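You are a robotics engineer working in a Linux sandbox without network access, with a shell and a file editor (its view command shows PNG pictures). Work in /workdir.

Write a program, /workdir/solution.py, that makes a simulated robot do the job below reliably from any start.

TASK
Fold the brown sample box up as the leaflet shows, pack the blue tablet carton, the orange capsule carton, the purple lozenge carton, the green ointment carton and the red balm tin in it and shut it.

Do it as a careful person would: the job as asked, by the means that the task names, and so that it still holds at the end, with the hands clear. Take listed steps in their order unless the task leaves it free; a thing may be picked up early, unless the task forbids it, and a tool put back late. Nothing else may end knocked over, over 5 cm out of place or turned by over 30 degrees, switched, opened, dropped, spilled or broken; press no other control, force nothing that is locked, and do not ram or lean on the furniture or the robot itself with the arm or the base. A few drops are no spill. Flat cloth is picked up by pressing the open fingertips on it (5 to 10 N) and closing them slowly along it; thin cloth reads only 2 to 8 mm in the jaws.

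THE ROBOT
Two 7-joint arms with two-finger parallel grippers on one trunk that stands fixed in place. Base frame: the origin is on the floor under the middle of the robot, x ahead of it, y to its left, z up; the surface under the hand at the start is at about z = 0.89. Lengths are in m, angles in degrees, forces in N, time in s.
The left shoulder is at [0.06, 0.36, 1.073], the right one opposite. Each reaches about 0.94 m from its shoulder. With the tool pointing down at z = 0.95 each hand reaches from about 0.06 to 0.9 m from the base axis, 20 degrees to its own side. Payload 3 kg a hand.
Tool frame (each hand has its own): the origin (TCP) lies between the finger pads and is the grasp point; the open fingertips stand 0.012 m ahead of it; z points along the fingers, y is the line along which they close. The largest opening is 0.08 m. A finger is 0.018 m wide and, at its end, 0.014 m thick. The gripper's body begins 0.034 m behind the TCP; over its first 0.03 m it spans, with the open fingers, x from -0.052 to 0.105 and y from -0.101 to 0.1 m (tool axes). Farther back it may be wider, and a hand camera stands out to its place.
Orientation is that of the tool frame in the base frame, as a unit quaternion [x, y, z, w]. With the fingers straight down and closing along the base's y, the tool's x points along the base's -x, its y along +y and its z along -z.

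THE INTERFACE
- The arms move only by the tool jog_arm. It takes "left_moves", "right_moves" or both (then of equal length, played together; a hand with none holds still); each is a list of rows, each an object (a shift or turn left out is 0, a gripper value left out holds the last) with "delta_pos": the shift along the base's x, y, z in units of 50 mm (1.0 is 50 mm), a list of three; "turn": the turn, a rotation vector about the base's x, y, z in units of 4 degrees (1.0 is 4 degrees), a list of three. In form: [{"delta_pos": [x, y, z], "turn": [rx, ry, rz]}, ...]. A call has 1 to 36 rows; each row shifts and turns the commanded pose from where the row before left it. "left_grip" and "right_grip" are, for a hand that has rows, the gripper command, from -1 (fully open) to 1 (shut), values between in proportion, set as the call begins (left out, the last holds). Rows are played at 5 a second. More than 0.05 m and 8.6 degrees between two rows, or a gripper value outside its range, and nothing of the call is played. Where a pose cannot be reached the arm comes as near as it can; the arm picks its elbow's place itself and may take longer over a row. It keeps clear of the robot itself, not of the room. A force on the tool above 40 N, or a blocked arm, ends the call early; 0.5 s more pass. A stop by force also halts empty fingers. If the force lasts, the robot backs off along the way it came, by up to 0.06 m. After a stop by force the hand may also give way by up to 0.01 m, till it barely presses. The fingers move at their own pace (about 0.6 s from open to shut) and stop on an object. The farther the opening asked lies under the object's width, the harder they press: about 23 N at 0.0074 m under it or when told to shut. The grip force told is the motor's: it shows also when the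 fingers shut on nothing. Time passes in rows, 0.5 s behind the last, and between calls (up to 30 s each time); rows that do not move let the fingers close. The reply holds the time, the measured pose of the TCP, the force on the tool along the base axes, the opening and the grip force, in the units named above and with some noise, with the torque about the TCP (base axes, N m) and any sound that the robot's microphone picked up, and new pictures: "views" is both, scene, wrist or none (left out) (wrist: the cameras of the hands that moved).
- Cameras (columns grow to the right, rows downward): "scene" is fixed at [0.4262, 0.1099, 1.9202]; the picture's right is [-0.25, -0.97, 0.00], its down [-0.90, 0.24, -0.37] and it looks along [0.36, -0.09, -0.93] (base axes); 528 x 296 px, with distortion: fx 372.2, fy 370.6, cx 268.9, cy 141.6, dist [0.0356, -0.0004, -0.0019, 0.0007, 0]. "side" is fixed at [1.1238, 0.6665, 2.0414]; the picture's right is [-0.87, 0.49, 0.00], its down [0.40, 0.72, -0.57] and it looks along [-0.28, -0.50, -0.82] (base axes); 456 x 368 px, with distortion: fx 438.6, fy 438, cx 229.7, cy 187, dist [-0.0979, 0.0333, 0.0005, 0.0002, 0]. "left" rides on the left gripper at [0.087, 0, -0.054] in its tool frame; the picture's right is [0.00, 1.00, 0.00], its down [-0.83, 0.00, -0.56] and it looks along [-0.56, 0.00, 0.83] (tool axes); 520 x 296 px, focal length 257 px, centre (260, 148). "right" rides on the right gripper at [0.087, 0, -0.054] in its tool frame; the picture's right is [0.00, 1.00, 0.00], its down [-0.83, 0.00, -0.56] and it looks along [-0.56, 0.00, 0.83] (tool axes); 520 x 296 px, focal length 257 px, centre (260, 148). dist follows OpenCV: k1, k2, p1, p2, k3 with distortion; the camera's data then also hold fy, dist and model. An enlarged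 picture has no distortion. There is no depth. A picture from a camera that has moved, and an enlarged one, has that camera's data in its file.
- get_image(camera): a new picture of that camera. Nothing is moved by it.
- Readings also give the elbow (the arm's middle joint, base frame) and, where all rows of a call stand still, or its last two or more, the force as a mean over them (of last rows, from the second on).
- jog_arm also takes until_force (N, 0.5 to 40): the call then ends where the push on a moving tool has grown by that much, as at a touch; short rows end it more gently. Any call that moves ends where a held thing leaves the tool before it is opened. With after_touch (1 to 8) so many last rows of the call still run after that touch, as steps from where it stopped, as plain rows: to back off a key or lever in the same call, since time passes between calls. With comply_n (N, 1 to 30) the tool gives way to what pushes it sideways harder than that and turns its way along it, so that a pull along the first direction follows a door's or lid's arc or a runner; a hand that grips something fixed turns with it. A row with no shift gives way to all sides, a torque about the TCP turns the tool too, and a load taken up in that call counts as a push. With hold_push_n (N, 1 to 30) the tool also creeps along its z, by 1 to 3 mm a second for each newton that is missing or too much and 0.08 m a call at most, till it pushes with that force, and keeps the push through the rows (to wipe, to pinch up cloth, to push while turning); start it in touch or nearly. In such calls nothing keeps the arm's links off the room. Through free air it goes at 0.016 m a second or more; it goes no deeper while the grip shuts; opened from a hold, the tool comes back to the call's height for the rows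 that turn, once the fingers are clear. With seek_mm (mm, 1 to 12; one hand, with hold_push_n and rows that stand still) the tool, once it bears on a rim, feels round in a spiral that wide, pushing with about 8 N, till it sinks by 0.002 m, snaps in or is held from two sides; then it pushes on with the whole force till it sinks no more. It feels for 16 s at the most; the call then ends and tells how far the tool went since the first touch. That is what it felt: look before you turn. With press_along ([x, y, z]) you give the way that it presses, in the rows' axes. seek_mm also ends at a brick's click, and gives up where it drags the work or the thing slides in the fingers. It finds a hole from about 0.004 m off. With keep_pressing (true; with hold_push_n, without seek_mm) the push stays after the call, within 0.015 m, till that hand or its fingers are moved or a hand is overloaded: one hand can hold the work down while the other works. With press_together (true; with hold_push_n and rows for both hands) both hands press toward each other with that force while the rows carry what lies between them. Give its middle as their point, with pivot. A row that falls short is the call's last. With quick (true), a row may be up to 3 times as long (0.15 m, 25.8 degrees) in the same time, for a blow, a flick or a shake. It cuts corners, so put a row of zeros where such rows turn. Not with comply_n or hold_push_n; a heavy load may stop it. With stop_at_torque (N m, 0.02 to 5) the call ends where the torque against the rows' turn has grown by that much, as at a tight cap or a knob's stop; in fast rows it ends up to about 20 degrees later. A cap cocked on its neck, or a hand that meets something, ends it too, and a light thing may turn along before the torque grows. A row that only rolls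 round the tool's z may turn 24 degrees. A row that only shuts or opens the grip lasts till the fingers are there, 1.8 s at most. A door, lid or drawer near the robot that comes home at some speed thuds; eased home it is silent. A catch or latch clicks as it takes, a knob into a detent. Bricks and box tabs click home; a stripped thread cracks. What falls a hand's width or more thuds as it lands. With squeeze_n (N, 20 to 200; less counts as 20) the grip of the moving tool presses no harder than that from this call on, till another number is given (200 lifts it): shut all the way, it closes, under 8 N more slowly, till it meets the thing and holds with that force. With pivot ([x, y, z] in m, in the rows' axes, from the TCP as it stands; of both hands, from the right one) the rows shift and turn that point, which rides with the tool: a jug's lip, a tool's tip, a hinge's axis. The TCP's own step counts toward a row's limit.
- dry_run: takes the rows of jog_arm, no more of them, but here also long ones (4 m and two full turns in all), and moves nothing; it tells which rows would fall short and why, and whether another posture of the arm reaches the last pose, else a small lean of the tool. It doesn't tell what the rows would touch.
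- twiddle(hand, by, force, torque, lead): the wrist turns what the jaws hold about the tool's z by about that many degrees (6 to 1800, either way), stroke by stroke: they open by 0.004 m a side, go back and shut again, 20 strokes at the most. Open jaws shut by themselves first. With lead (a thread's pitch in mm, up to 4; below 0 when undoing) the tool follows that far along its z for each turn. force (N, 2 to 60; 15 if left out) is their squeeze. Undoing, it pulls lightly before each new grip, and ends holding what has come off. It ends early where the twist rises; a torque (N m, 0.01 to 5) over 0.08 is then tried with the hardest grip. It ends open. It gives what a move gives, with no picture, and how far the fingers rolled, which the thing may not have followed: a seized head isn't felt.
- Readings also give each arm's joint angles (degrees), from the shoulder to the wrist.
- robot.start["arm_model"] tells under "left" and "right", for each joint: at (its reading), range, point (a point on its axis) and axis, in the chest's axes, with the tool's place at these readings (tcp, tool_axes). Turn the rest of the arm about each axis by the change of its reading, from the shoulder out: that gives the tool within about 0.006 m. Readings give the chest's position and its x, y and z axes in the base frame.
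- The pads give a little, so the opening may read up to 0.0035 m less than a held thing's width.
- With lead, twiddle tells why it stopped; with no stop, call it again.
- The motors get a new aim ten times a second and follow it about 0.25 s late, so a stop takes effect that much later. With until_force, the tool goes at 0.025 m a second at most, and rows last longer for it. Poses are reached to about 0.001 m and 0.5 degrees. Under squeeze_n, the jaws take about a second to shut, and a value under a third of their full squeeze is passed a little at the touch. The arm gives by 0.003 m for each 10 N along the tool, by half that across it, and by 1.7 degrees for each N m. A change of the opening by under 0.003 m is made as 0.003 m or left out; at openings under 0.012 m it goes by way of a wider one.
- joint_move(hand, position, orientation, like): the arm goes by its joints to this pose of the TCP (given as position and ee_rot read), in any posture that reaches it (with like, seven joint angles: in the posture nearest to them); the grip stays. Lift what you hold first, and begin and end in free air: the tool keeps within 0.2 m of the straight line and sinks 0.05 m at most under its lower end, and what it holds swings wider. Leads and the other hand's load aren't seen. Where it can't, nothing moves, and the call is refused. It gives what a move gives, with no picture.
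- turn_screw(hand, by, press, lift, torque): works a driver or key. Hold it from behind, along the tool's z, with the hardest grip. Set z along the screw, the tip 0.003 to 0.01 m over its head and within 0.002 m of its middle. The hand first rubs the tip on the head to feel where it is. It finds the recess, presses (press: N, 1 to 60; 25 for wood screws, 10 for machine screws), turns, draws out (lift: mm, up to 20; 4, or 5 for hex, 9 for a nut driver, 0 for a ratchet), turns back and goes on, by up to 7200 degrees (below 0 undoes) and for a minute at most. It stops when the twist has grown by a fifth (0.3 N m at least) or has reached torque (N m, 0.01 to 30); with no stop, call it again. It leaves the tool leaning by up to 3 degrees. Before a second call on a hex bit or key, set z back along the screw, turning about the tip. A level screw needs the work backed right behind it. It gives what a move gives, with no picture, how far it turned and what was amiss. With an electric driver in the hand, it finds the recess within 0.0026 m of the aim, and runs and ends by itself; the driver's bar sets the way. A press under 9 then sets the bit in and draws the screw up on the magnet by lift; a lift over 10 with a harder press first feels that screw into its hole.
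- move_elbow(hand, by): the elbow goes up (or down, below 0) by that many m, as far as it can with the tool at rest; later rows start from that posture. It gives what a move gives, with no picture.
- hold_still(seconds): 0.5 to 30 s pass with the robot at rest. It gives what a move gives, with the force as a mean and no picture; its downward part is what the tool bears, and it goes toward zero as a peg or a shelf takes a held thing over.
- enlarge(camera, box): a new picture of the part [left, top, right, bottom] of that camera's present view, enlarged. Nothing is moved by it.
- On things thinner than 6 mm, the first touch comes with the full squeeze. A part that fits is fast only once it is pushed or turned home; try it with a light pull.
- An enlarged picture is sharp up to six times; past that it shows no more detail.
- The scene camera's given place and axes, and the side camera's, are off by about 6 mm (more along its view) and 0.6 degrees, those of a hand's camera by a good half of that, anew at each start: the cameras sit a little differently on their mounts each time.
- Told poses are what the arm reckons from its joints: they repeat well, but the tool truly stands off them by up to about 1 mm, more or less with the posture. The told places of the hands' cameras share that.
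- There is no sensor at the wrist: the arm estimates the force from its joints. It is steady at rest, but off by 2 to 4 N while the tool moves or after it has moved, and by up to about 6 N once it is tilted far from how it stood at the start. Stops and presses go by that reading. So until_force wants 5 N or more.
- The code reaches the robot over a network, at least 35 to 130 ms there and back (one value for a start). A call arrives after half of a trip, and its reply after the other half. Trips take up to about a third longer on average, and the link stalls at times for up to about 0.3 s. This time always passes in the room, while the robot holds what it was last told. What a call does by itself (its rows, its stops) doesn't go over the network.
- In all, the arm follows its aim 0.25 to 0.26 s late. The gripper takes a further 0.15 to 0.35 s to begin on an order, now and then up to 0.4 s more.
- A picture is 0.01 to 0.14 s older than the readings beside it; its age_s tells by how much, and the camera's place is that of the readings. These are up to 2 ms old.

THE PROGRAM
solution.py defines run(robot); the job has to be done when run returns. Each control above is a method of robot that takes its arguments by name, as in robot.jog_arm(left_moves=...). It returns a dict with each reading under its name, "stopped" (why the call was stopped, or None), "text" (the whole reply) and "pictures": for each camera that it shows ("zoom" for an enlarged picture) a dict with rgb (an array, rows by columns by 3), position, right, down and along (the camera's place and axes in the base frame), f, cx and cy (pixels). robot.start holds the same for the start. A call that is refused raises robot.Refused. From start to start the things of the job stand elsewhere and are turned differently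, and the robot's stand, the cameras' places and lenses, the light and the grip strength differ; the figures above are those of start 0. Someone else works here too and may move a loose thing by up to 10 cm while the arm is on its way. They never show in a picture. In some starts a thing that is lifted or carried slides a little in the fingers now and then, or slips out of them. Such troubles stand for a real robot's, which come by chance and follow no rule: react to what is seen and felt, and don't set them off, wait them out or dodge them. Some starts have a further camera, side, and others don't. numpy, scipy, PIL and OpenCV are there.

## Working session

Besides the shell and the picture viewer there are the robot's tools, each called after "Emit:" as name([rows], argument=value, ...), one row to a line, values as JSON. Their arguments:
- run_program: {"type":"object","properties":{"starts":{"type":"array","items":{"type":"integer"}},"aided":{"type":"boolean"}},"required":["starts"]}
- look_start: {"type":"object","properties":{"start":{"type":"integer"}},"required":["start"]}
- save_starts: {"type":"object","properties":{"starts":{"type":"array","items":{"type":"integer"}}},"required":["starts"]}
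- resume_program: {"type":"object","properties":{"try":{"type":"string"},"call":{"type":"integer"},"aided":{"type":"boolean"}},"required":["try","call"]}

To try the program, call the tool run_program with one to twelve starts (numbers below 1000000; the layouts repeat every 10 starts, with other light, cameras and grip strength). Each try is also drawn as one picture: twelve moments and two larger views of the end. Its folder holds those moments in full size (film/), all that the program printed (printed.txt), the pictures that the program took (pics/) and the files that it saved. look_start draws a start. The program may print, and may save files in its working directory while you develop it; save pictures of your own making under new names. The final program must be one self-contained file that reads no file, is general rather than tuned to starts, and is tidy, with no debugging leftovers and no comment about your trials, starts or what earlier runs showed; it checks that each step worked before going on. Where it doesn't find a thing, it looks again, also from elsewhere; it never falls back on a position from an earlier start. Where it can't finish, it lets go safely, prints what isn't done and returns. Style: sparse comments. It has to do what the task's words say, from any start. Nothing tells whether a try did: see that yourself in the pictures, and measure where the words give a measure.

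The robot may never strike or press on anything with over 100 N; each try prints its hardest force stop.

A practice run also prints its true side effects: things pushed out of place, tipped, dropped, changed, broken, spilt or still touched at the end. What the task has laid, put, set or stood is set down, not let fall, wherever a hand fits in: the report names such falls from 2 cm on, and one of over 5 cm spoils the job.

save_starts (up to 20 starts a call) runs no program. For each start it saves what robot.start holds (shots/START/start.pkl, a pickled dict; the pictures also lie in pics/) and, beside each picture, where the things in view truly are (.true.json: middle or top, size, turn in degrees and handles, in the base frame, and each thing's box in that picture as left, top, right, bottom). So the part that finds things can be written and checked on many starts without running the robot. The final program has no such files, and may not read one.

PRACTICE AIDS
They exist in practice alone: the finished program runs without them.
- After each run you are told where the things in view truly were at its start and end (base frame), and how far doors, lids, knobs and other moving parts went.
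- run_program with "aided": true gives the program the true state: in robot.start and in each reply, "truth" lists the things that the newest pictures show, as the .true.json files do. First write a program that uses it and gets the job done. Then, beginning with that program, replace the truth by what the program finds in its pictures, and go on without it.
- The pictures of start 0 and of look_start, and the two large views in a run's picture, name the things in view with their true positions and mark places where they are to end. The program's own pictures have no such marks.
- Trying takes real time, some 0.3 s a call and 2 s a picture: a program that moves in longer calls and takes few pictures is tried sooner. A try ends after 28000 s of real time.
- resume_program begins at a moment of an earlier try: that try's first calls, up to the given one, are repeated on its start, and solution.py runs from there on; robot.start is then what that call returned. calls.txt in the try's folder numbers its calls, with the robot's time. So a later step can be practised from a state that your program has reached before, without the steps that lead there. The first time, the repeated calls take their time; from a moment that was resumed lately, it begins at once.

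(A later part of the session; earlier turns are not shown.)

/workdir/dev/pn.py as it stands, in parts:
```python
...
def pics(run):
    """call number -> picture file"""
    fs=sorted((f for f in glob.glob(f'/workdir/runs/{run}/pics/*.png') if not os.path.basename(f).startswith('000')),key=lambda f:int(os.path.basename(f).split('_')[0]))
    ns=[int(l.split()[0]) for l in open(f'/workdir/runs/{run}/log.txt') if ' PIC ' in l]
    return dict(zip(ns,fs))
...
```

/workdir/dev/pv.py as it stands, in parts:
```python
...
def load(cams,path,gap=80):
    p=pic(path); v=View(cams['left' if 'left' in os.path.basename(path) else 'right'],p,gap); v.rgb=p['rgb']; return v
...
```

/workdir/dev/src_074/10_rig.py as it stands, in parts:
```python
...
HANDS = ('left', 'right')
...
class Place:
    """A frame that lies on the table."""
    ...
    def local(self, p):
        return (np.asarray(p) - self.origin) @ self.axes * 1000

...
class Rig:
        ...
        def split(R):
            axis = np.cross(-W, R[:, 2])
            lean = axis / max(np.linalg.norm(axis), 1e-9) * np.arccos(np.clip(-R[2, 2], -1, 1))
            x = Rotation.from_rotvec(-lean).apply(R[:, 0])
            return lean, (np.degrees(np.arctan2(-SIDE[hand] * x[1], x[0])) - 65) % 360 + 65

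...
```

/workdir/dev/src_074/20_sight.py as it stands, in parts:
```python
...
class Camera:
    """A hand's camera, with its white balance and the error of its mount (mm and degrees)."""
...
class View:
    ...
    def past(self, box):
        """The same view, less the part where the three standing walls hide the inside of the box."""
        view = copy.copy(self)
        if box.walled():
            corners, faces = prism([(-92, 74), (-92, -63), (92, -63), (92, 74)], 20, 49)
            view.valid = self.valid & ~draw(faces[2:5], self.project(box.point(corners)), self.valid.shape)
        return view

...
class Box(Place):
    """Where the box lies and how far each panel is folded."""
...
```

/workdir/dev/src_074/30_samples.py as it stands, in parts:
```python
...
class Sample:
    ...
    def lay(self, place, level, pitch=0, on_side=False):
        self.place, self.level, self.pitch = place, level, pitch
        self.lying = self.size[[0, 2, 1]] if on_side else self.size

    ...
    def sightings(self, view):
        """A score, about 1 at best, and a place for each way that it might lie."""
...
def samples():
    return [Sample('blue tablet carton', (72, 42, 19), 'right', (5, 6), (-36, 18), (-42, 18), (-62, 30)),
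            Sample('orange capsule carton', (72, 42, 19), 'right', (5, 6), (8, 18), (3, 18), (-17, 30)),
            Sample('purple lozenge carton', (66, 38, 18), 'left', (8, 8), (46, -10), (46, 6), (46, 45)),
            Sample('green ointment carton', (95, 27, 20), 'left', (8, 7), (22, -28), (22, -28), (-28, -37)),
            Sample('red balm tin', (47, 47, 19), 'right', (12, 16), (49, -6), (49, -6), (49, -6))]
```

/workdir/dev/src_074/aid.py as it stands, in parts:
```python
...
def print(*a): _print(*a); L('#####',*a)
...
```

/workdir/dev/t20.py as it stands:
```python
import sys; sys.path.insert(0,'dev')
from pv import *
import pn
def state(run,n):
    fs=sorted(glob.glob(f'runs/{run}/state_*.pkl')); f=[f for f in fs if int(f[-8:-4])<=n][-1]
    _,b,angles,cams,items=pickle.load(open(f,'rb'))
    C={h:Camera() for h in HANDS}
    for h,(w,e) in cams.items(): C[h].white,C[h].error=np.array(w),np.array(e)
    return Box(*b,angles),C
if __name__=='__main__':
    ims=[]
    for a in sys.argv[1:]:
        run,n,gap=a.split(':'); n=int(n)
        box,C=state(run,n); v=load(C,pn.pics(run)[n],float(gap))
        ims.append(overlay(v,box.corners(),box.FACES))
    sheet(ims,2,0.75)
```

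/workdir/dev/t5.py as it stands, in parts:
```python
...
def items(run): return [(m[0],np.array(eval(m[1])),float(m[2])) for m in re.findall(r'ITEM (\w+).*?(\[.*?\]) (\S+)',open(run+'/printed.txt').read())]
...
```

```bash
cd /workdir; for s in 203 204 207 208; do echo == $s; grep -E "GRIP|POSED|LAID|#####|SIGHT purple|take:" runs/074_start$s/log.txt | cut -c1-200 | head -90; done
```

```text
== 203
   SIGHT purple True (array([0.924, 0.254]), 22, 4) ('true at', array([ 0.9, -0.2]), 0) [0.3, 0.96, 0.69, 0.84, 0.24, 0.92, 0.7, 0.81]
   SIGHT purple True (array([0.925, 0.255]), 22, 4) ('true at', array([-0.1, -1.5]), 0) [0.78, 1.07, 0.78, 1.07, 0.37, 0.65, 0.37, 0.65]
##### FORCED poke purple lozenge carton 1 42
   SIGHT purple True (array([0.941, 0.233]), 44, 2) ('true at', array([ 0.1, -1.5]), 0) [0.78, 1.1, 0.83, 1.1, 0.09, 0.09, 0.08, 0.09]
   SIGHT purple True (array([0.942, 0.233]), 44, 2) ('true at', array([-0.7, -0.8]), 0) [0.72, 1.01, 0.86, 1.09, 0.07, 0.49, 0.77, 1.01]
   GRIP purple yaw 44 lean 50 skew 0 offset 22 gap 47 width 38
20 t=38 step_over:1388<take:1394 | L [169.6 255.7  62.5] F[0 2 2] o46.9 g0
21 t=40 take:1395<_take:1651 | L [185.1 287.8  32.9] F[-1  2  3] o46.9 g0
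22 t=41 take:1396<_take:1651 | L [189.3 294.3  30.9] F[1 3 3] o46.9 g0
##### Trying again: the purple lozenge carton is not between the fingers
   POSED purple 0.18 [204.7 322.9  11.2] x [-0.48 -0.88  0.02] z [-0.06  0.06  1.  ] TRUE (array([204.2, 323. ,  13. ]), -117, 0)
   LAID purple [0.943 0.232] 43 level 2.2 pitch -0 [66. 38. 18.] upset False
   SIGHT purple True (array([0.942, 0.233]), 44, np.float64(2.2039846367078972)) ('true at', array([-0.4, -0.9]), 0) [0.05, 1.01, 0.85, 1.09, 0.09, 0.38, 0.54, 1.0]
   GRIP purple yaw 44 lean 50 skew 0 offset 22 gap 47 width 38
39 t=88 step_over:1388<take:1394 | L [169.4 256.5  62.2] F[-1  5  2] o46.9 g0
40 t=89 take:1395<_take:1651 | L [184.4 287.1  32.8] F[-1  2  1] o46.9 g0
41 t=90 take:1396<_take:1651 | L [190.8 297.5  30.5] F[-1  2  2] o46.9 g0
##### Trying again: the purple lozenge carton is not between the fingers
   POSED purple 0.18 [204.3 323.2  11.3] x [-0.47 -0.88  0.02] z [-0.08  0.06  0.99] TRUE (array([204. , 322.9,  13. ]), -117, 0)
   LAID purple [0.942 0.232] 43 level 2.3 pitch -0 [66. 38. 18.] upset False
   SIGHT purple True (array([0.942, 0.233]), 44, np.float64(2.3475608663377994)) ('true at', array([-0.8, -1. ]), 0) [0.04, 1.01, 0.82, 1.03, 0.1, 0.4, 0.69, 1.03]
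   GRIP purple yaw 44 lean 50 skew 0 offset 22 gap 47 width 38
57 t=134 step_over:1388<take:1394 | L [169.7 257.3  62.6] F[-2  4  0] o46.9 g0
58 t=135 take:1395<_take:1651 | L [184.4 288.1  32.4] F[-1  2  1] o46.9 g0
59 t=137 take:1396<_take:1651 | L [190.  293.7  30.8] F[2 3 2] o46.9 g0
##### Trying again: the purple lozenge carton is not between the fingers
   POSED purple 0.17 [207.1 324.5  10.9] x [-0.47 -0.88  0.02] z [-0.06  0.05  1.  ] TRUE (array([206.6, 325. ,  13. ]), -117, 0)
   LAID purple [0.945 0.232] 43 level 1.9 pitch -0 [66. 38. 18.] upset False
   SIGHT purple True (array([0.944, 0.234]), 44, np.float64(1.8867608412906964)) ('true at', array([ 0.1, -1.4]), 0) [0.81, 1.09, 0.81, 1.09, 0.51, 0.78, 0.51, 0.78]
   GRIP purple yaw 29 lean 40 skew -15 offset 0 gap 69 width 38
75 t=178 step_over:1388<take:1394 | L [174.7 291.3  68.8] F[0 3 0] o68.6 g0
76 t=180 take:1395<_take:1651 | L [194.  314.3  35. ] F[0 1 0] o68.6 g0
77 t=181 take:1396<_take:1651 | L [198.9 318.4  29.8] F[0 1 5] o68.6 g0
##### Trying again: the purple lozenge carton is not between the fingers
   POSED purple 0.17 [209.7 326.3  10.6] x [-0.48 -0.88  0.01] z [-0.06  0.05  1.  ] TRUE (array([208.2, 325.6,  13. ]), -117, 0)
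   LAID purple [0.949 0.233] 43 level 1.6 pitch -0 [66. 38. 18.] upset False
   SIGHT purple True (array([0.947, 0.234]), 44, np.float64(1.609912725721303)) ('true at', array([-0.8, -1.1]), 0) [0.82, 1.1, 0.82, 1.1, 0.52, 0.73, 0.52, 0.73]
   GRIP purple yaw 29 lean 40 skew -15 offset 0 gap 69 width 38
93 t=224 step_over:1388<take:1394 | L [177.4 293.3  67.4] F[1 2 2] o68.6 g0
94 t=225 take:1395<_take:1651 | L [196.9 315.7  34.6] F[-1  2  0] o68.6 g0
95 t=227 take:1396<_take:1651 | L [202.  320.3  29.5] F[1 1 2] o68.6 g0
##### Trying again: the purple lozenge carton is not between the fingers
   POSED purple 0.17 [211.8 327.7  11.3] x [-0.47 -0.88  0.02] z [-0.08  0.06  0.99] TRUE (array([212. , 327.6,  13. ]), -117, 0)
   LAID purple [0.951 0.234] 43 level 2.3 pitch -0 [66. 38. 18.] upset False
   SIGHT purple True (array([0.95 , 0.235]), 44, np.float64(2.3238365451377856)) ('true at', array([-0.5, -1.6]), 0) [0.81, 1.09, 0.81, 1.09, 0.04, 0.43, 0.22, 0.54, 0.51, 0.78, 0.51, 0.78]
   GRIP purple yaw 29 lean 35 skew -15 offset 22 gap 69 width 38
111 t=269 step_over:1388<take:1394 | L [173.5 279.   73.8] F[1 3 2] o68.6 g0
112 t=270 take:1395<_take:1651 | L [191.9 299.2  35.8] F[0 3 1] o68.6 g0
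113 t=272 take:1396<_take:1651 | L [196.6 302.8  29.2] F[-1  1  3] o68.6 g0
##### Trying again: the purple lozenge carton is not between the fingers
   POSED purple 0.16 [213.7 328.8  11.2] x [-0.46 -0.89  0.02] z [-0.07  0.06  1.  ] TRUE (array([213. , 327.9,  13. ]), -117, 0)
   LAID purple [0.953 0.235] 44 level 2.2 pitch -0 [66. 38. 18.] upset False
   SIGHT purple True (array([0.952, 0.236]), 45, np.float64(2.1690968488071842)) ('true at', array([-1. , -1.3]), -1) [0.7, 0.98, 0.82, 1.09, 0.43, 0.11, 0.53, 0.02, 0.42, 0.71, 0.53, 0.8]
   GRIP purple yaw 30 lean 45 skew -15 offset 0 gap 69 width 38
129 t=314 step_over:1388<take:1394 | L [178.8 292.3  65.2] F[-1  3  2] o68.6 g0
130 t=316 take:1395<_take:1651 | L [200.7 316.9  34.3] F[0 1 0] o68.6 g0
131 t=317 take:1396<_take:1651 | L [205.6 322.1  30.4] F[0 1 4] o68.6 g0
##### Trying again: the purple lozenge carton is not between the fingers
   POSED purple 0.16 [214.9 330.9  13.5] x [-0.46 -0.89  0.  ] z [-0.02  0.01  1.  ] TRUE (array([217.5, 330.5,  13. ]), -116, 0)
   LAID purple [0.955 0.236] 44 level 4.0 pitch -0 [66. 38. 18.] upset False
   SIGHT purple True (array([0.955, 0.236]), 45, np.float64(4.0)) ('true at', array([ 0.5, -1.7]), 0) [0.71, 0.97, 0.83, 1.1, 0.03, 0.57, 0.51, 0.82]
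   GRIP purple yaw 30 lean 45 skew -15 offset 22 gap 69 width 38
148 t=361 step_over:1388<take:1394 | L [173.5 274.2  69.4] F[1 3 0] o69.6 g0
149 t=362 take:1395<_take:1651 | L [194.  297.5  35.7] F[1 3 1] o69.6 g0
150 t=364 take:1396<_take:1651 | L [200.3 304.1  30.3] F[1 4 2] o69.6 g0
##### Trying again: the purple lozenge carton is not between the fingers
   POSED purple 0.16 [217.3 332.   12.3] x [-0.45 -0.89  0.01] z [-0.03  0.02  1.  ] TRUE (array([218.6, 332.3,  13. ]), -116, 0)
   LAID purple [0.958 0.236] 45 level 3.3 pitch -0 [66. 38. 18.] upset False
   SIGHT purple True (array([0.958, 0.236]), 45, np.float64(3.3440000032919723)) ('true at', array([ 0.6, -1. ]), 0) [0.71, 0.94, 0.83, 1.1, 0.42, 0.67, 0.55, 0.84]
   GRIP purple yaw 15 lean 45 skew -30 offset 0 gap 80 width 38
167 t=408 step_over:1388<take:1394 | L [176.3 304.6  66.6] F[0 1 1] o79.4 g0
168 t=410 take:1395<_take:1651 | L [202.4 322.6  35.6] F[0 3 2] o79.4 g0
169 t=411 take:1396<_take:1651 | L [216.1 331.9  17.8] F[0 2 2] o79.4 g0
170 t=414 take:1397<_take:1651 | L [216.2 332.2  18.3] F[0 3 2] o37.4 g23
171 t=415 take:1401<_take:1651 | L [208.4 326.   43. ] F[1 3 1] o37.4 g22
   SIGHT purple True (array([0.813, 0.54 ]), -1, 0) ('true at', array([ 0.1, -1.9]), 0) [0.89, 0.1, 0.91, 0.63, 0.85, -0.06, 0.92, 0.03]
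##### poke the arm does not reach that far
##### FORCED poke green ointment carton -1 62
   POSED green 0.13 [272.6 289.   12.2] x [-0.73 -0.68  0.02] z [-0.05  0.08  1.  ] TRUE (array([270.6, 289.3,  14. ]), -136, 0)
   LAID green [0.996 0.178] 24 level 2.2 pitch -0 [95. 27. 20.] upset False
   GRIP green yaw 10 lean 55 skew -15 offset 31 gap 58 width 27
202 t=491 step_over:1388<take:1394 | L [199.2 241.2  58.5] F[-1  1  2] o58.1 g0
203 t=493 take:1395<_take:1651 | L [231.  258.6  32.5] F[ 1  2 -1] o58.1 g0
204 t=494 take:1396<_take:1651 | L [249.3 267.9  18.9] F[0 4 2] o58.1 g0
205 t=496 take:1397<_take:1651 | L [249.8 267.1  20.5] F[0 3 1] o26.2 g23
206 t=498 take:1401<_take:1651 | L [237.6 262.2  42.7] F[-1  2 -3] o26.2 g23
##### end
== 204
   SIGHT purple True (array([0.938, 0.291]), 23, 4) ('true at', array([-0.6,  0.2]), 1) [0.49, 0.75, 0.67, 0.79, 0.4, 0.65, 0.63, 0.72]
   SIGHT purple True (array([0.938, 0.292]), 24, 4) ('true at', array([-1. , -0.3]), 0) [0.79, 1.07, 0.79, 1.07, 0.1, 0.19, 0.1, 0.19]
##### FORCED poke purple lozenge carton 1 56
   POSED purple 0.11 [298.7 235.1  15.7] x [0.67 0.74 0.06] z [-0.21  0.26 -0.94] TRUE (array([296.9, 236.9,  13. ]), -134, 0)
   LAID purple [0.965 0.26 ] 60 level 4.0 pitch 0 [66. 38. 18.] upset True
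   GRIP purple yaw 30 lean 50 skew -30 offset 0 gap 80 width 38
22 t=54 step_over:1388<take:1394 | L [246.7 217.  102.7] F[0 1 0] o79.8 g0
23 t=54 step_over:1388<take:1394 | L [246.9 218.2  66.9] F[ 2 -1  0] o79.8 g0
24 t=56 take:1395<_take:1651 | L [280.1 228.7  33.3] F[ 1 -2  1] o79.8 g0
25 t=58 take:1396<_take:1651 | L [294.1 230.9  30.4] F[ 1 -1 -1] o80.1 g0
##### Trying again: the purple lozenge carton is not between the fingers
   POSED purple 0.11 [296.8 235.4  17. ] x [-0.66 -0.75 -0.08] z [-0.2   0.27 -0.94] TRUE (array([297.2, 236.7,  13. ]), -135, 0)
   LAID purple [0.963 0.26 ] 61 level 4.0 pitch 0 [66. 38. 18.] upset True
   GRIP purple yaw 31 lean 45 skew -30 offset 22 gap 80 width 38
40 t=101 step_over:1388<take:1394 | L [237.1 201.7  66.2] F[ 0 -1 -1] o79.8 g0
41 t=102 take:1395<_take:1651 | L [266.  213.7  37.8] F[ 0 -1  1] o79.8 g0
42 t=104 take:1396<_take:1651 | L [272.7 215.2  30.8] F[1 0 0] o80.1 g0
##### Trying again: the purple lozenge carton is not between the fingers
   POSED purple 0.11 [296.2 235.8  16.9] x [-0.66 -0.75 -0.09] z [-0.18  0.27 -0.95] TRUE (array([297.1, 236.9,  13. ]), -136, 0)
   LAID purple [0.962 0.26 ] 61 level 4.0 pitch 0 [66. 38. 18.] upset True
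   GRIP purple yaw 31 lean 50 skew -30 offset 0 gap 80 width 38
56 t=145 step_over:1388<take:1394 | L [247.1 217.1 101.7] F[1 0 1] o79.8 g0
57 t=146 step_over:1388<take:1394 | L [247.8 217.9  64.9] F[0 0 0] o79.8 g0
58 t=147 take:1395<_take:1651 | L [278.2 229.3  35.5] F[ 1 -1 -1] o79.8 g0
59 t=149 take:1396<_take:1651 | L [289.  232.5  30.8] F[2 0 1] o80.1 g0
##### Trying again: the purple lozenge carton is not between the fingers
   POSED purple 0.15 [298.4 236.7  12.3] x [-0.7  -0.71 -0.  ] z [-0.07  0.06  1.  ] TRUE (array([297.2, 236.7,  13. ]), -136, 0)
   LAID purple [0.964 0.261] 56 level 3.3 pitch 0 [66. 38. 18.] upset False
   SIGHT purple True (array([0.964, 0.262]), 55, np.float64(3.3453207261082394)) ('true at', array([-1.4,  0.9]), 0) [0.69, 0.94, 0.78, 1.06, 0.31, -0.08, 0.47, 0.61]
   GRIP purple yaw 10 lean 45 skew -45 offset 0 gap 80 width 38
76 t=193 step_over:1388<take:1394 | L [248.7 237.6  67.1] F[ 0 -2 -1] o79.8 g0
77 t=194 take:1395<_take:1651 | L [281.3 237.4  36.5] F[ 0 -1 -2] o79.8 g0
78 t=196 take:1396<_take:1651 | L [289.9 236.6  30.3] F[ 1 -2  2] o80.1 g0
##### Trying again: the purple lozenge carton is not between the fingers
   POSED purple 0.11 [296.2 235.2  16.6] x [0.67 0.74 0.08] z [-0.18  0.27 -0.95] TRUE (array([297.1, 236.6,  13. ]), -136, 0)
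   LAID purple [0.962 0.26 ] 60 level 4.0 pitch 0 [66. 38. 18.] upset True
   GRIP purple yaw 30 lean 50 skew -30 offset 0 gap 80 width 38
92 t=237 step_over:1388<take:1394 | L [244.3 216.7 102.4] F[ 0 -1  1] o79.8 g0
93 t=238 step_over:1388<take:1394 | L [244.3 216.4  67.3] F[1 0 0] o79.8 g0
94 t=239 take:1395<_take:1651 | L [278.1 229.2  34.6] F[ 2  1 -1] o79.8 g0
95 t=240 take:1396<_take:1651 | L [284.5 230.9  30.6] F[ 2 -3  4] o80.1 g0
##### Trying again: the purple lozenge carton is not between the fingers
   POSED purple 0.15 [299.5 236.7  11.2] x [-0.71 -0.7  -0.02] z [-0.08  0.06  0.99] TRUE (array([297.1, 236.9,  13. ]), -136, 0)
   LAID purple [0.965 0.261] 55 level 2.2 pitch 0 [66. 38. 18.] upset False
   SIGHT purple True (array([0.965, 0.262]), 55, np.float64(2.192440356986422)) ('true at', array([-2. ,  0.7]), 0) [0.7, 0.96, 0.79, 1.06, 0.02, -0.03, 0.46, -0.05]
   GRIP purple yaw 10 lean 40 skew -45 offset 0 gap 80 width 38
112 t=285 step_over:1388<take:1394 | L [254.1 238.9  69.6] F[ 2 -1 -1] o79.8 g0
113 t=286 take:1395<_take:1651 | L [282.7 237.5  35.5] F[0 0 1] o79.8 g0
114 t=288 take:1396<_take:1651 | L [293.2 237.9  30. ] F[ 1  1 -1] o80.1 g0
##### Trying again: the purple lozenge carton is not between the fingers
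   POSED purple 0.11 [297.8 235.7  16.1] x [0.67 0.74 0.08] z [-0.19  0.27 -0.94] TRUE (array([297.1, 236.8,  13. ]), -136, 0)
   LAID purple [0.964 0.26 ] 60 level 4.0 pitch 0 [66. 38. 18.] upset True
   GRIP purple yaw 30 lean 45 skew -30 offset 22 gap 80 width 38
128 t=329 step_over:1388<take:1394 | L [236.7 201.7  69.6] F[ 2  0 -2] o79.8 g0
129 t=330 take:1395<_take:1651 | L [266.7 213.4  37.4] F[ 1  0 -2] o79.8 g0
130 t=332 take:1396<_take:1651 | L [278.7 216.8  29.8] F[ 2 -1  1] o80.1 g0
##### Trying again: the purple lozenge carton is not between the fingers
   POSED purple 0.15 [299.1 237.   11.6] x [-0.72 -0.69 -0.01] z [-0.07  0.06  1.  ] TRUE (array([297.1, 236.9,  13. ]), -135, 0)
   LAID purple [0.965 0.261] 54 level 2.6 pitch 0 [66. 38. 18.] upset False
   SIGHT purple True (array([0.964, 0.262]), 55, np.float64(2.6132279291234237)) ('true at', array([-1.7,  0.7]), 0) [0.65, 0.94, 0.78, 1.06, 0.36, 0.19, 0.55, 0.79]
   GRIP purple yaw 25 lean 45 skew -30 offset 0 gap 80 width 38
148 t=377 step_over:1388<take:1394 | L [250.2 225.4  67.1] F[ 1 -1 -1] o79.8 g0
149 t=378 take:1395<_take:1651 | L [282.4 233.9  34.4] F[ 0  0 -1] o79.8 g0
150 t=380 take:1396<_take:1651 | L [288.  233.7  30.3] F[3 0 2] o80.1 g0
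##### Trying again: the purple lozenge carton is not between the fingers
   POSED purple 0.11 [301.3 235.1  15.3] x [-0.63 -0.77 -0.06] z [-0.19  0.23 -0.95] TRUE (array([299.2, 237.5,  13. ]), -136, 0)
   LAID purple [0.967 0.26 ] 62 level 4.0 pitch 0 [66. 38. 18.] upset True
   GRIP purple yaw 32 lean 50 skew -30 offset 22 gap 80 width 38
164 t=419 step_over:1388<take:1394 | L [237.1 197.  102.5] F[ 0 -1 -2] o79.8 g0
165 t=420 step_over:1388<take:1394 | L [236.9 197.7  64.9] F[ 2 -1 -1] o79.8 g0
166 t=422 take:1395<_take:1651 | L [269.9 211.4  36.5] F[ 0  0 -1] o79.8 g0
167 t=424 take:1396<_take:1651 | L [283.3 214.1  30.5] F[ 2 -1  0] o80.1 g0
##### Trying again: the purple lozenge carton is not between the fingers
##### FAILED it did not work in 9 tries
##### poke the arm does not reach that far
##### FORCED poke green ointment carton -1 41
   POSED green 0.14 [316.9 189.   13.5] x [-0.98 -0.2   0.01] z [-0.01  0.1   0.99] TRUE (array([316. , 190.6,  14. ]), -168, 0)
   LAID green [0.991 0.218] 22 level 3.5 pitch -0 [95. 27. 20.] upset False
   GRIP green yaw 23 lean 55 skew 0 offset 31 gap 36 width 27
195 t=493 step_over:1388<take:1394 | L [231.4 170.3  61.1] F[ 2 -2 -1] o35.6 g0
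196 t=494 take:1395<_take:1651 | L [266.5 179.7  35.3] F[-1 -1  0] o35.6 g0
197 t=496 take:1396<_take:1651 | L [286.3 184.   21.9] F[ 1 -1  4] o35.6 g0
198 t=497 take:1397<_take:1651 | L [286.1 183.4  20.9] F[0 0 3] o26.0 g25
199 t=498 take:1401<_take:1651 | L [274.2 182.   44.7] F[ 1 -1 -1] o26.0 g25
##### end
== 207
   SIGHT purple True (array([0.978, 0.236]), -23, 4) ('true at', array([0.4, 0.4]), 2) [0.67, 0.33, 0.67, 0.63, 0.44, 0.32, 0.85, 0.35]
   SIGHT purple True (array([0.979, 0.239]), -21, 4) ('true at', array([ 0.8, -2.5]), 0) [0.93, 0.65, 1.04, 0.77, 0.66, -0.0, 0.79, 0.35, 0.31, 0.35, 0.79, 0.52]
##### FORCED poke purple lozenge carton 1 44
   POSED purple 0.16 [240.2 311.8  11.5] x [-0.96 -0.28  0.01] z [-0.02  0.08  1.  ] TRUE (array([238.9, 311.5,  13. ]), -163, 0)
   LAID purple [0.977 0.208] 3 level 2.5 pitch -0 [66. 38. 18.] upset False
   SIGHT purple True (array([0.976, 0.211]), 3, np.float64(2.539376018041807)) ('true at', array([-0.5, -2.8]), 0) [0.65, 0.88, 0.78, 1.03, 0.02, -0.07, 0.43, 0.67]
   GRIP purple yaw 3 lean 40 skew 0 offset 22 gap 47 width 38
25 t=60 step_over:1388<take:1394 | L [174.5 296.   69.9] F[-2  0  1] o46.9 g0
26 t=62 take:1395<_take:1651 | L [201.6 303.7  34.4] F[-4  1  0] o46.9 g0
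27 t=63 take:1396<_take:1651 | L [211.4 306.3  29.8] F[-3  2  2] o47.1 g0
##### Trying again: the purple lozenge carton is not between the fingers
   POSED purple 0.16 [240.7 312.2  10.5] x [-0.96 -0.28 -0.01] z [-0.02  0.04  1.  ] TRUE (array([238.7, 311.8,  13. ]), -163, 0)
   LAID purple [0.978 0.208] 2 level 1.5 pitch 0 [66. 38. 18.] upset False
   SIGHT purple True (array([0.977, 0.211]), 3, np.float64(1.5225604538599296)) ('true at', array([-0.7, -2.8]), 0) [0.05, 1.01, 0.67, 0.95, 0.52, 0.82, 0.8, 1.09]
   GRIP purple yaw 3 lean 40 skew 0 offset 22 gap 47 width 38
46 t=112 step_over:1388<take:1394 | L [174.3 296.2  67.8] F[-2  1  1] o46.9 g0
47 t=113 take:1395<_take:1651 | L [201.7 303.1  34.9] F[-3  1  2] o46.9 g0
48 t=115 take:1396<_take:1651 | L [211.8 306.2  29.6] F[-2  2  2] o46.9 g0
##### Trying again: the purple lozenge carton is not between the fingers
   POSED purple 0.16 [241.1 311.7  10.6] x [-0.96 -0.28 -0.01] z [-0.02  0.04  1.  ] TRUE (array([239. , 311.4,  13. ]), -163, 0)
   LAID purple [0.978 0.208] 2 level 1.6 pitch 0 [66. 38. 18.] upset False
   SIGHT purple True (array([0.977, 0.211]), 3, np.float64(1.6095314589179281)) ('true at', array([-0.8, -2.7]), 0) [0.05, 1.01, 0.67, 0.97, 0.53, 0.81, 0.81, 1.09]
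   GRIP purple yaw 3 lean 50 skew 0 offset 0 gap 47 width 38
66 t=160 step_over:1388<take:1394 | L [187.7 299.5  60.4] F[-4  2  2] o46.9 g0
67 t=162 take:1395<_take:1651 | L [220.5 308.7  32.6] F[-3  3  1] o46.9 g0
68 t=163 take:1396<_take:1651 | L [239.1 314.5  19.3] F[-5  2  6] o46.8 g0
##### Trying again: the purple lozenge carton is not between the fingers
   POSED purple 0.16 [241.5 312.3  10.2] x [-0.96 -0.29 -0.03] z [-0.03 -0.    1.  ] TRUE (array([239. , 311.2,  13. ]), -163, 0)
   LAID purple [0.979 0.208] 3 level 1.2 pitch 0 [66. 38. 18.] upset False
   SIGHT purple True (array([0.977, 0.211]), 3, np.float64(1.154891693953001)) ('true at', array([-0.9, -2.6]), 0) [0.05, 1.0, 0.68, 0.95, 0.61, 0.93, 0.81, 1.09]
   GRIP purple yaw 3 lean 40 skew 0 offset 22 gap 47 width 38
86 t=210 step_over:1388<take:1394 | L [175.  295.   68.1] F[-3  1  0] o46.8 g0
87 t=212 take:1395<_take:1651 | L [202.3 303.8  33.5] F[-3  3  2] o46.8 g0
88 t=213 take:1396<_take:1651 | L [205.8 305.   30.5] F[-2  2  2] o46.8 g0
##### Trying again: the purple lozenge carton is not between the fingers
   POSED purple 0.16 [241.8 311.8  10.6] x [-0.96 -0.27 -0.01] z [-0.02  0.03  1.  ] TRUE (array([239.1, 311.3,  13. ]), -163, 0)
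   LAID purple [0.979 0.208] 2 level 1.6 pitch 0 [66. 38. 18.] upset False
   SIGHT purple True (array([0.977, 0.211]), 3, np.float64(1.6029841894388728)) ('true at', array([-1.1, -2.7]), 0) [0.05, 1.0, 0.67, 0.95, 0.62, 0.85, 0.8, 1.09]
   GRIP purple yaw 3 lean 40 skew 0 offset 22 gap 47 width 38
106 t=260 step_over:1388<take:1394 | L [174.7 295.3  68.5] F[-2  1  1] o46.8 g0
107 t=261 take:1395<_take:1651 | L [203.  304.1  34.4] F[-2  1  1] o46.8 g0
108 t=262 take:1396<_take:1651 | L [209.3 306.3  29.5] F[-2  2  3] o46.8 g0
##### Trying again: the purple lozenge carton is not between the fingers
   POSED purple 0.16 [244.  312.1  11. ] x [-0.96 -0.28 -0.02] z [-0.03  0.05  1.  ] TRUE (array([241.9, 311.3,  13. ]), -163, 0)
   LAID purple [0.981 0.207] 3 level 2.0 pitch 0 [66. 38. 18.] upset False
   SIGHT purple True (array([0.98, 0.21]), 3, np.float64(2.0122619543485634)) ('true at', array([-1. , -2.7]), 0) [0.67, 0.91, 0.78, 1.04, 0.31, -0.03, 0.4, 0.66]
   GRIP purple yaw 3 lean 40 skew 0 offset 22 gap 47 width 38
126 t=309 step_over:1388<take:1394 | L [178.2 295.3  68.1] F[-1  2  0] o46.6 g0
127 t=310 take:1395<_take:1651 | L [204.8 303.7  35.9] F[-2  2  2] o46.6 g0
128 t=312 take:1396<_take:1651 | L [220.6 308.9  16.8] F[-2  1  0] o46.6 g0
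129 t=313 take:1397<_take:1651 | L [220.5 308.9  16.4] F[-2  1  0] o37.4 g23
130 t=314 take:1401<_take:1651 | L [210.7 306.3  40.6] F[-1  1  0] o37.4 g23
   SIGHT purple True (array([0.801, 0.543]), 0, 0) ('true at', array([-0.4, -2.8]), -1) [0.88, 0.11, 0.91, 0.41, 0.04, 0.85, 0.63, 0.91]
##### FORCED poke green ointment carton 1 48
   POSED green 0.17 [240.  210.2  12.1] x [-1. -0.  0.] z [ 0.   -0.07  1.  ] TRUE (array([240. , 209.8,  14. ]), 180, 0)
   LAID green [0.953 0.109] -14 level 2.1 pitch -0 [95. 27. 20.] upset False
   GRIP green yaw -14 lean 30 skew 0 offset 31 gap 43 width 27
160 t=391 step_over:1388<take:1394 | L [173.9 212.9  76. ] F[-4  1 -1] o43.0 g0
161 t=392 take:1395<_take:1651 | L [195.6 211.9  37.9] F[-3  2  2] o43.0 g0
162 t=394 take:1396<_take:1651 | L [208.4 211.7  16.4] F[-2  0  1] o43.0 g0
163 t=396 take:1397<_take:1651 | L [208.6 211.8  16.9] F[-2  1  3] o26.1 g23
164 t=397 take:1401<_take:1651 | L [200.8 211.6  40.7] F[-1  2  0] o26.1 g23
##### end
== 208
   SIGHT purple True (array([0.97 , 0.203]), -9, 4) ('true at', array([ 0.8, -0.7]), -1) [0.92, 0.28, 0.76, 0.66, 0.84, 0.29, 0.71, 0.43]
   SIGHT purple True (array([0.971, 0.203]), -9, 4) ('true at', array([-0.3, -0.7]), -1) [1.06, 0.79, 1.06, 0.79, 0.66, 0.38, 0.66, 0.38]
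##### FORCED poke purple lozenge carton -1 70
   POSED purple 0.13 [344.9 253.7  19.3] x [-0.62  0.79 -0.02] z [-0.62 -0.47  0.63] TRUE (array([346.7, 251.5,  13. ]), 127, 0)
   LAID purple [0.991 0.246] 131 level 10.3 pitch -0 [66. 38. 18.] upset True
   GRIP purple yaw -19 lean 45 skew 30 offset 22 gap 80 width 38
22 t=55 step_over:1388<take:1394 | L [263.4 277.2 107.3] F[ 1 -2  3] o80.1 g0
23 t=57 step_over:1388<take:1394 | L [286.4 287.9  76.2] F[ 1 -2  2] o80.1 g0
24 t=58 take:1395<_take:1651 | L [313.8 276.8  42.9] F[-1 -3  1] o80.1 g0
25 t=60 take:1396<_take:1651 | L [330.4 270.3  25.1] F[ 1 -1  2] o80.1 g0
26 t=63 take:1397<_take:1651 | L [330.4 270.   24.8] F[-1 -3  2] o0.0 g20
##### Trying again: the purple lozenge carton is not between the fingers
   POSED purple 0.13 [362.3 249.8  19.3] x [-0.38  0.92 -0.01] z [-0.72 -0.29  0.63] TRUE (array([362.7, 247.9,  13. ]), 116, 0)
   LAID purple [1.009 0.243] 115 level 10.3 pitch -0 [66. 38. 18.] upset True
##### Trying again: the purple lozenge carton is out of reach
   POSED purple 0.13 [362.8 249.6  19.3] x [-0.39  0.92 -0.03] z [-0.72 -0.28  0.63] TRUE (array([362.7, 247.7,  13. ]), 116, 0)
   LAID purple [1.009 0.243] 116 level 10.3 pitch -0 [66. 38. 18.] upset True
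##### Trying again: the purple lozenge carton is out of reach
   POSED purple 0.13 [363.5 249.4  19.1] x [-0.38  0.92 -0.01] z [-0.72 -0.29  0.64] TRUE (array([362.5, 248. ,  13. ]), 116, 0)
   LAID purple [1.01  0.242] 115 level 10.1 pitch -0 [66. 38. 18.] upset True
##### Trying again: the purple lozenge carton is out of reach
   POSED purple 0.13 [363.1 249.5  19.1] x [-0.38  0.92 -0.01] z [-0.73 -0.29  0.61] TRUE (array([362.6, 248. ,  13. ]), 116, 0)
   LAID purple [1.009 0.243] 115 level 10.1 pitch -0 [66. 38. 18.] upset True
##### Trying again: the purple lozenge carton is out of reach
   POSED purple 0.13 [362.1 250.1  20.2] x [-0.35  0.94 -0.04] z [-0.75 -0.26  0.61] TRUE (array([362.8, 248.1,  13. ]), 116, 0)
   LAID purple [1.008 0.243] 115 level 11.2 pitch -0 [66. 38. 18.] upset True
##### Trying again: the purple lozenge carton is out of reach
   POSED purple 0.13 [363.1 250.1  18.9] x [-0.38  0.92 -0.01] z [-0.71 -0.29  0.64] TRUE (array([362.5, 248.5,  13. ]), 116, 0)
   LAID purple [1.01  0.243] 115 level 9.9 pitch -0 [66. 38. 18.] upset True
##### Trying again: the purple lozenge carton is out of reach
   POSED purple 0.13 [361.7 249.1  20.3] x [-0.35  0.93 -0.05] z [-0.77 -0.26  0.59] TRUE (array([362.6, 248. ,  13. ]), 116, 0)
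   LAID purple [1.008 0.242] 110 level 1.3 pitch -0 [66. 18. 38.] upset True
##### Trying again: the purple lozenge carton is out of reach
   POSED purple 0.13 [363.6 249.4  18.8] x [-0.41  0.91 -0.  ] z [-0.72 -0.32  0.61] TRUE (array([362.4, 247.9,  13. ]), 116, 0)
   LAID purple [1.01  0.243] 116 level 9.8 pitch -0 [66. 38. 18.] upset True
##### Trying again: the purple lozenge carton is out of reach
##### FAILED it did not work in 9 tries
##### FORCED poke green ointment carton -1 67
   GRIP green yaw -19 lean 40 skew 30 offset 31 gap 73 width 27
145 t=310 step_over:1388<take:1394 | L [263.6 203.3  69.9] F[-1 -1  3] o73.5 g0
146 t=311 take:1395<_take:1651 | L [291.2 194.   35.6] F[ 1 -2  1] o73.5 g0
147 t=313 take:1396<_take:1651 | L [305.5 188.7  17.2] F[ 0 -2  1] o73.5 g0
148 t=315 take:1397<_take:1651 | L [305.5 188.7  16.6] F[ 0 -2  2] o25.9 g22
149 t=316 take:1401<_take:1651 | L [296.9 191.6  40.6] F[-1 -1  1] o25.9 g22
##### end
```

```bash
cd /workdir; cat dev/t28.py; cat dev/sub.py; ls runs/074_start208 | head -30; ls runs/074_start208/pics | head -20
```

```text
import sys,re; sys.path.insert(0,'dev')
from t20 import *
from multiprocessing import Pool
def job(f):
    run=f.split('/')[1]
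    n,name,pl,b,angles,cams,t=pickle.load(open(f,'rb'))
    if not t: return None
    P=pn.pics(run); C={h:Camera() for h in HANDS}
    for h,(w,e) in cams.items(): C[h].white,C[h].error=np.array(w),np.array(e)
    box=Box(*b,angles); it=[s for s in samples() if s.name==name][0]; it.lay(Place(*pl),2)
    vs=[load(C,P[m]) for m in sorted(m for m in P if m<=n)[-3:]]
    sc,mid,ax=it.posed(vs,box); tl=box.local(t['centre'])
    S=[max(((s,p) for s,p in it.sightings(v.past(box))),key=lambda x:x[0],default=(0,None)) for v in vs]
    return dict(f=f,name=name,sc=sc,err=np.linalg.norm((mid-tl)[:2]),z=ax[2,2],tilt=t['tilt'],h=tl[2]-it.size[2]/2,x=t['centre'][0],S=[(s,p and p.local(t['centre'])[:2]@p.axes[:2,:2].T) for s,p in S])
if __name__=='__main__':
    fs=sorted(f for p in sys.argv[1:] for f in glob.glob(f'runs/{p}_*/posed_*.pkl'))
    R=[r for r in Pool(2).map(job,fs) if r]; pickle.dump(R,open('/tmp/t28.pkl','wb'))
    for r in R: print(r['f'][5:].replace('posed_',''),r['name'][:3],'x %.2f sc %.2f err %4.1f z %5.2f | tilt %s h %.0f |'%(r['x'],r['sc'],r['err'],r['z'],r['tilt'],r['h']),' '.join('%.2f:%s'%(s,'-' if p is None else np.round(p).astype(int)) for s,p in r['S']))
def sub(p,pairs):
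    s=open(p).read()
    for a,b in pairs:
        assert s.count(a)==1,(p,a,s.count(a))
        s=s.replace(a,b)
    open(p,'w').write(s)
calls.txt
film
film.png
log.txt
pics
posed_0021.pkl
posed_0040.pkl
posed_0052.pkl
posed_0064.pkl
posed_0077.pkl
posed_0089.pkl
posed_0101.pkl
posed_0114.pkl
posed_0126.pkl
printed.txt
solution.py
state_0006.pkl
state_0034.pkl
state_0046.pkl
state_0058.pkl
state_0071.pkl
state_0083.pkl
state_0095.pkl
state_0108.pkl
state_0120.pkl
state_0132.pkl
state_0161.pkl
truth.pkl
000_left.json
000_left.png
000_right.json
000_right.png
000_scene.json
000_scene.png
000_side.json
000_side.png
002_left.json
002_left.png
003_right.json
003_right.png
007_left.json
007_left.png
008_right.json
008_right.png
010_left.json
010_left.png
012_left.json
012_left.png
```

```bash
cd /workdir; python3 dev/pn.py 2 074_start203:19,074_start204:21,074_start207:24,074_start208:21 2>&1 | tail -3; grep -n "PIC" runs/074_start203/log.txt | sed -n 6,10p | cut -c1-160; grep -n "PIC" runs/074_start208/log.txt | sed -n 6,12p | cut -c1-160; cat dev/pn.py
```

```text
    r,ns=a.split(':')
    ^^^^
ValueError: too many values to unpack (expected 2)
13:10 t=0 find:850<run:1656 PIC left  BOX [-0.6  0.3] -0 blu[  63 -284   13]-106 ora[ 137 -280   13]-106 pur[181 338  13]-158 gre[237 273  14]-158 red[ 212 -276
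16:12 t=0 hover:1369<run:1658 PIC left  BOX [-0.6  0.3] -0 blu[  63 -284   13]-106 ora[ 137 -280   13]-106 pur[181 338  13]-158 gre[237 273  14]-158 red[ 212 -2
23:17 t=0 hover:1369<locate:1383 PIC left  BOX [-0.6  0.3] -0 blu[  63 -284   13]-106 ora[ 137 -280   13]-106 pur[204 323  13]-136 gre[237 273  14]-158 red[ 212
26:19 t=0 hover:1369<locate:1383 PIC left  BOX [-0.6  0.3] -0 blu[  63 -284   13]-106 ora[ 137 -280   13]-106 pur[204 323  13]-136 gre[237 273  14]-158 red[ 212
39:29 t=0 look:794<run:1670 PIC left  BOX [-0.6  0.3] -0 blu[  63 -284   13]-106 ora[ 137 -280   13]-106 pur[204 323  13]-136 gre[240 279  14]-158 red[ 212 -276
13:10 t=0 find:850<run:1656 PIC left  BOX [0.6 1. ] -1 blu[ -35 -290   13]-94 ora[  39 -297   13]-94 pur[324 210  13]170 gre[307 128  14]170 red[ 114 -304   13]
16:12 t=0 hover:1369<run:1658 PIC left  BOX [0.6 1. ] -1 blu[ -35 -290   13]-94 ora[  39 -297   13]-94 pur[324 210  13]170 gre[307 128  14]170 red[ 114 -304   1
23:17 t=0 inspect:862<locate:1380 PIC left  BOX [0.6 1. ] -1 blu[ -35 -290   13]-94 ora[  39 -297   13]-94 pur[347 252  13]129 gre[307 128  14]170 red[ 114 -304
25:19 t=0 inspect:862<locate:1380 PIC left  BOX [0.6 1. ] -1 blu[ -35 -290   13]-94 ora[  39 -297   13]-94 pur[347 252  13]129 gre[307 128  14]170 red[ 114 -304
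27:21 t=0 inspect:862<locate:1380 PIC left  BOX [0.6 1. ] -1 blu[ -35 -290   13]-94 ora[  39 -297   13]-94 pur[347 252  13]129 gre[307 128  14]170 red[ 114 -304
43:33 t=0 look:794<run:1670 PIC left  BOX [0.6 1. ] -1 blu[ -35 -290   13]-94 ora[  39 -297   13]-94 pur[363 248  13]118 gre[307 128  14]170 red[ 114 -304   13]
44:34 t=0 look:794<run:1670 PIC right  BOX [0.6 1. ] -1 blu[ -35 -290   13]-94 ora[  39 -297   13]-94 pur[363 248  13]118 gre[307 128  14]170 red[ 114 -304   13
import sys,glob,os,re
def pics(run):
    """call number -> picture file"""
    fs=sorted((f for f in glob.glob(f'/workdir/runs/{run}/pics/*.png') if not os.path.basename(f).startswith('000')),key=lambda f:int(os.path.basename(f).split('_')[0]))
    ns=[int(l.split()[0]) for l in open(f'/workdir/runs/{run}/log.txt') if ' PIC ' in l]
    return dict(zip(ns,fs))
if __name__=='__main__':
    import cv2,numpy as np
    ims=[]
    for a in sys.argv[2:]:
        r,ns=a.split(':')
        P=pics(r)
        for n in ns.split(','):
            im=cv2.imread(P[int(n)]); cv2.putText(im,r[-2:]+':'+n,(3,14),0,.5,(0,0,255),1); ims.append(im)
    c=int(sys.argv[1]); ims+=[ims[0]*0]*(-len(ims)%c)
    cv2.imwrite('/workdir/view/s.png',np.vstack([np.hstack(ims[i:i+c]) for i in range(0,len(ims),c)]))
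```

```bash
cd /workdir; python3 dev/pn.py 3 074_start203:19 074_start204:21 074_start207:24 074_start208:17,19,21; mkdir -p /tmp/sel; cat > dev/t29.py <<'EOF'
import sys; sys.path.insert(0,'dev')
from t20 import *
from multiprocessing import Pool
def job(f):
    run=f.split('/')[1]
    n,name,pl,b,angles,cams,t=pickle.load(open(f,'rb'))
    if not t: return None
    P=pn.pics(run); C={h:Camera() for h in HANDS}
    for h,(w,e) in cams.items(): C[h].white,C[h].error=np.array(w),np.array(e)
    box=Box(*b,angles); it=[s for s in samples() if s.name==name][0]; it.lay(Place(*pl),2)
    vs=[load(C,P[m]) for m in sorted(m for m in P if m<=n)[-3:]]
    S=[max(((s,p) for s,p in it.sightings(v.past(box))),key=lambda x:x[0],default=(0,None)) for v in vs]
    return f[5:].replace('posed_','')+' '+name[:3]+' x %.2f tilt %s '%(t['centre'][0],t['tilt'])+' '.join('%.2f:%s'%(s,'-' if p is None else (p.local(t['centre'])[:2].round().astype(int),round((t['yaw']-p.yaw+90)%180-90))) for s,p in S)
fs=sorted(glob.glob('runs/074_start208/posed_*.pkl'))[:3]+sorted(glob.glob('runs/074_start204/posed_*.pkl'))[:3]
for r in Pool(2).map(job,fs): print(r)
EOF
time python3 dev/t29.py; python3 - <<'EOF'
import pickle,numpy as np
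R=pickle.load(open('/tmp/t28.pkl','rb'))
print(len(R))
for r in R:
    b=max(r['S'],key=lambda s:s[0])
    if r['tilt'] and b[0]>0.8: print(r['f'][5:],r['name'][:3],'x %.2f'%r['x'],'tilt',r['tilt'],'h %.0f'%r['h'],'%.2f'%b[0],np.round(b[1]))
EOF
```

```text
074_start208/0021.pkl pur x 0.99 tilt 0 0.41:(array([-2,  1]), -1) 0.58:(array([ 0, -6]), -5) 0.60:(array([ 0, 12]), 0)
074_start208/0040.pkl pur x 1.01 tilt 0 0.65:(array([-2,  1]), -1) 0.57:(array([ 0, -6]), -5) 0.82:(array([-2,  7]), -1)
074_start208/0052.pkl pur x 1.01 tilt 0 0.66:(array([-3,  0]), -1) 0.59:(array([ 0, -6]), -5) 0.82:(array([-2,  7]), -1)
074_start204/0021.pkl pur x 0.96 tilt 0 1.10:(array([0, 4]), 0) 0.96:(array([-1,  5]), 1) 1.10:(array([-1,  1]), 1)
074_start204/0039.pkl pur x 0.96 tilt 0 1.10:(array([0, 4]), 0) 0.91:(array([-2,  4]), 1) 1.00:(array([-1,  1]), 1)
074_start204/0055.pkl pur x 0.96 tilt 0 1.10:(array([-1,  3]), 0) 0.89:(array([-2,  3]), 0) 0.95:(array([-1,  1]), 0)
105
066_start111/posed_0610.pkl gre x 0.69 tilt 36 h 29 0.87 [ -6. -11.]
066_start111/posed_0630.pkl gre x 0.69 tilt 37 h 30 0.84 [-17.  20.]
066_start112/posed_0562.pkl red x 0.67 tilt 180 h -0 0.88 [ 1. -1.]
066_start118/posed_0584.pkl gre x 0.67 tilt 29 h 25 1.02 [-9. 20.]
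066_start119/posed_0533.pkl gre x 0.76 tilt 31 h 23 0.90 [20.  3.]
real	0m8.683s
user	0m15.324s
sys	0m0.317s
```

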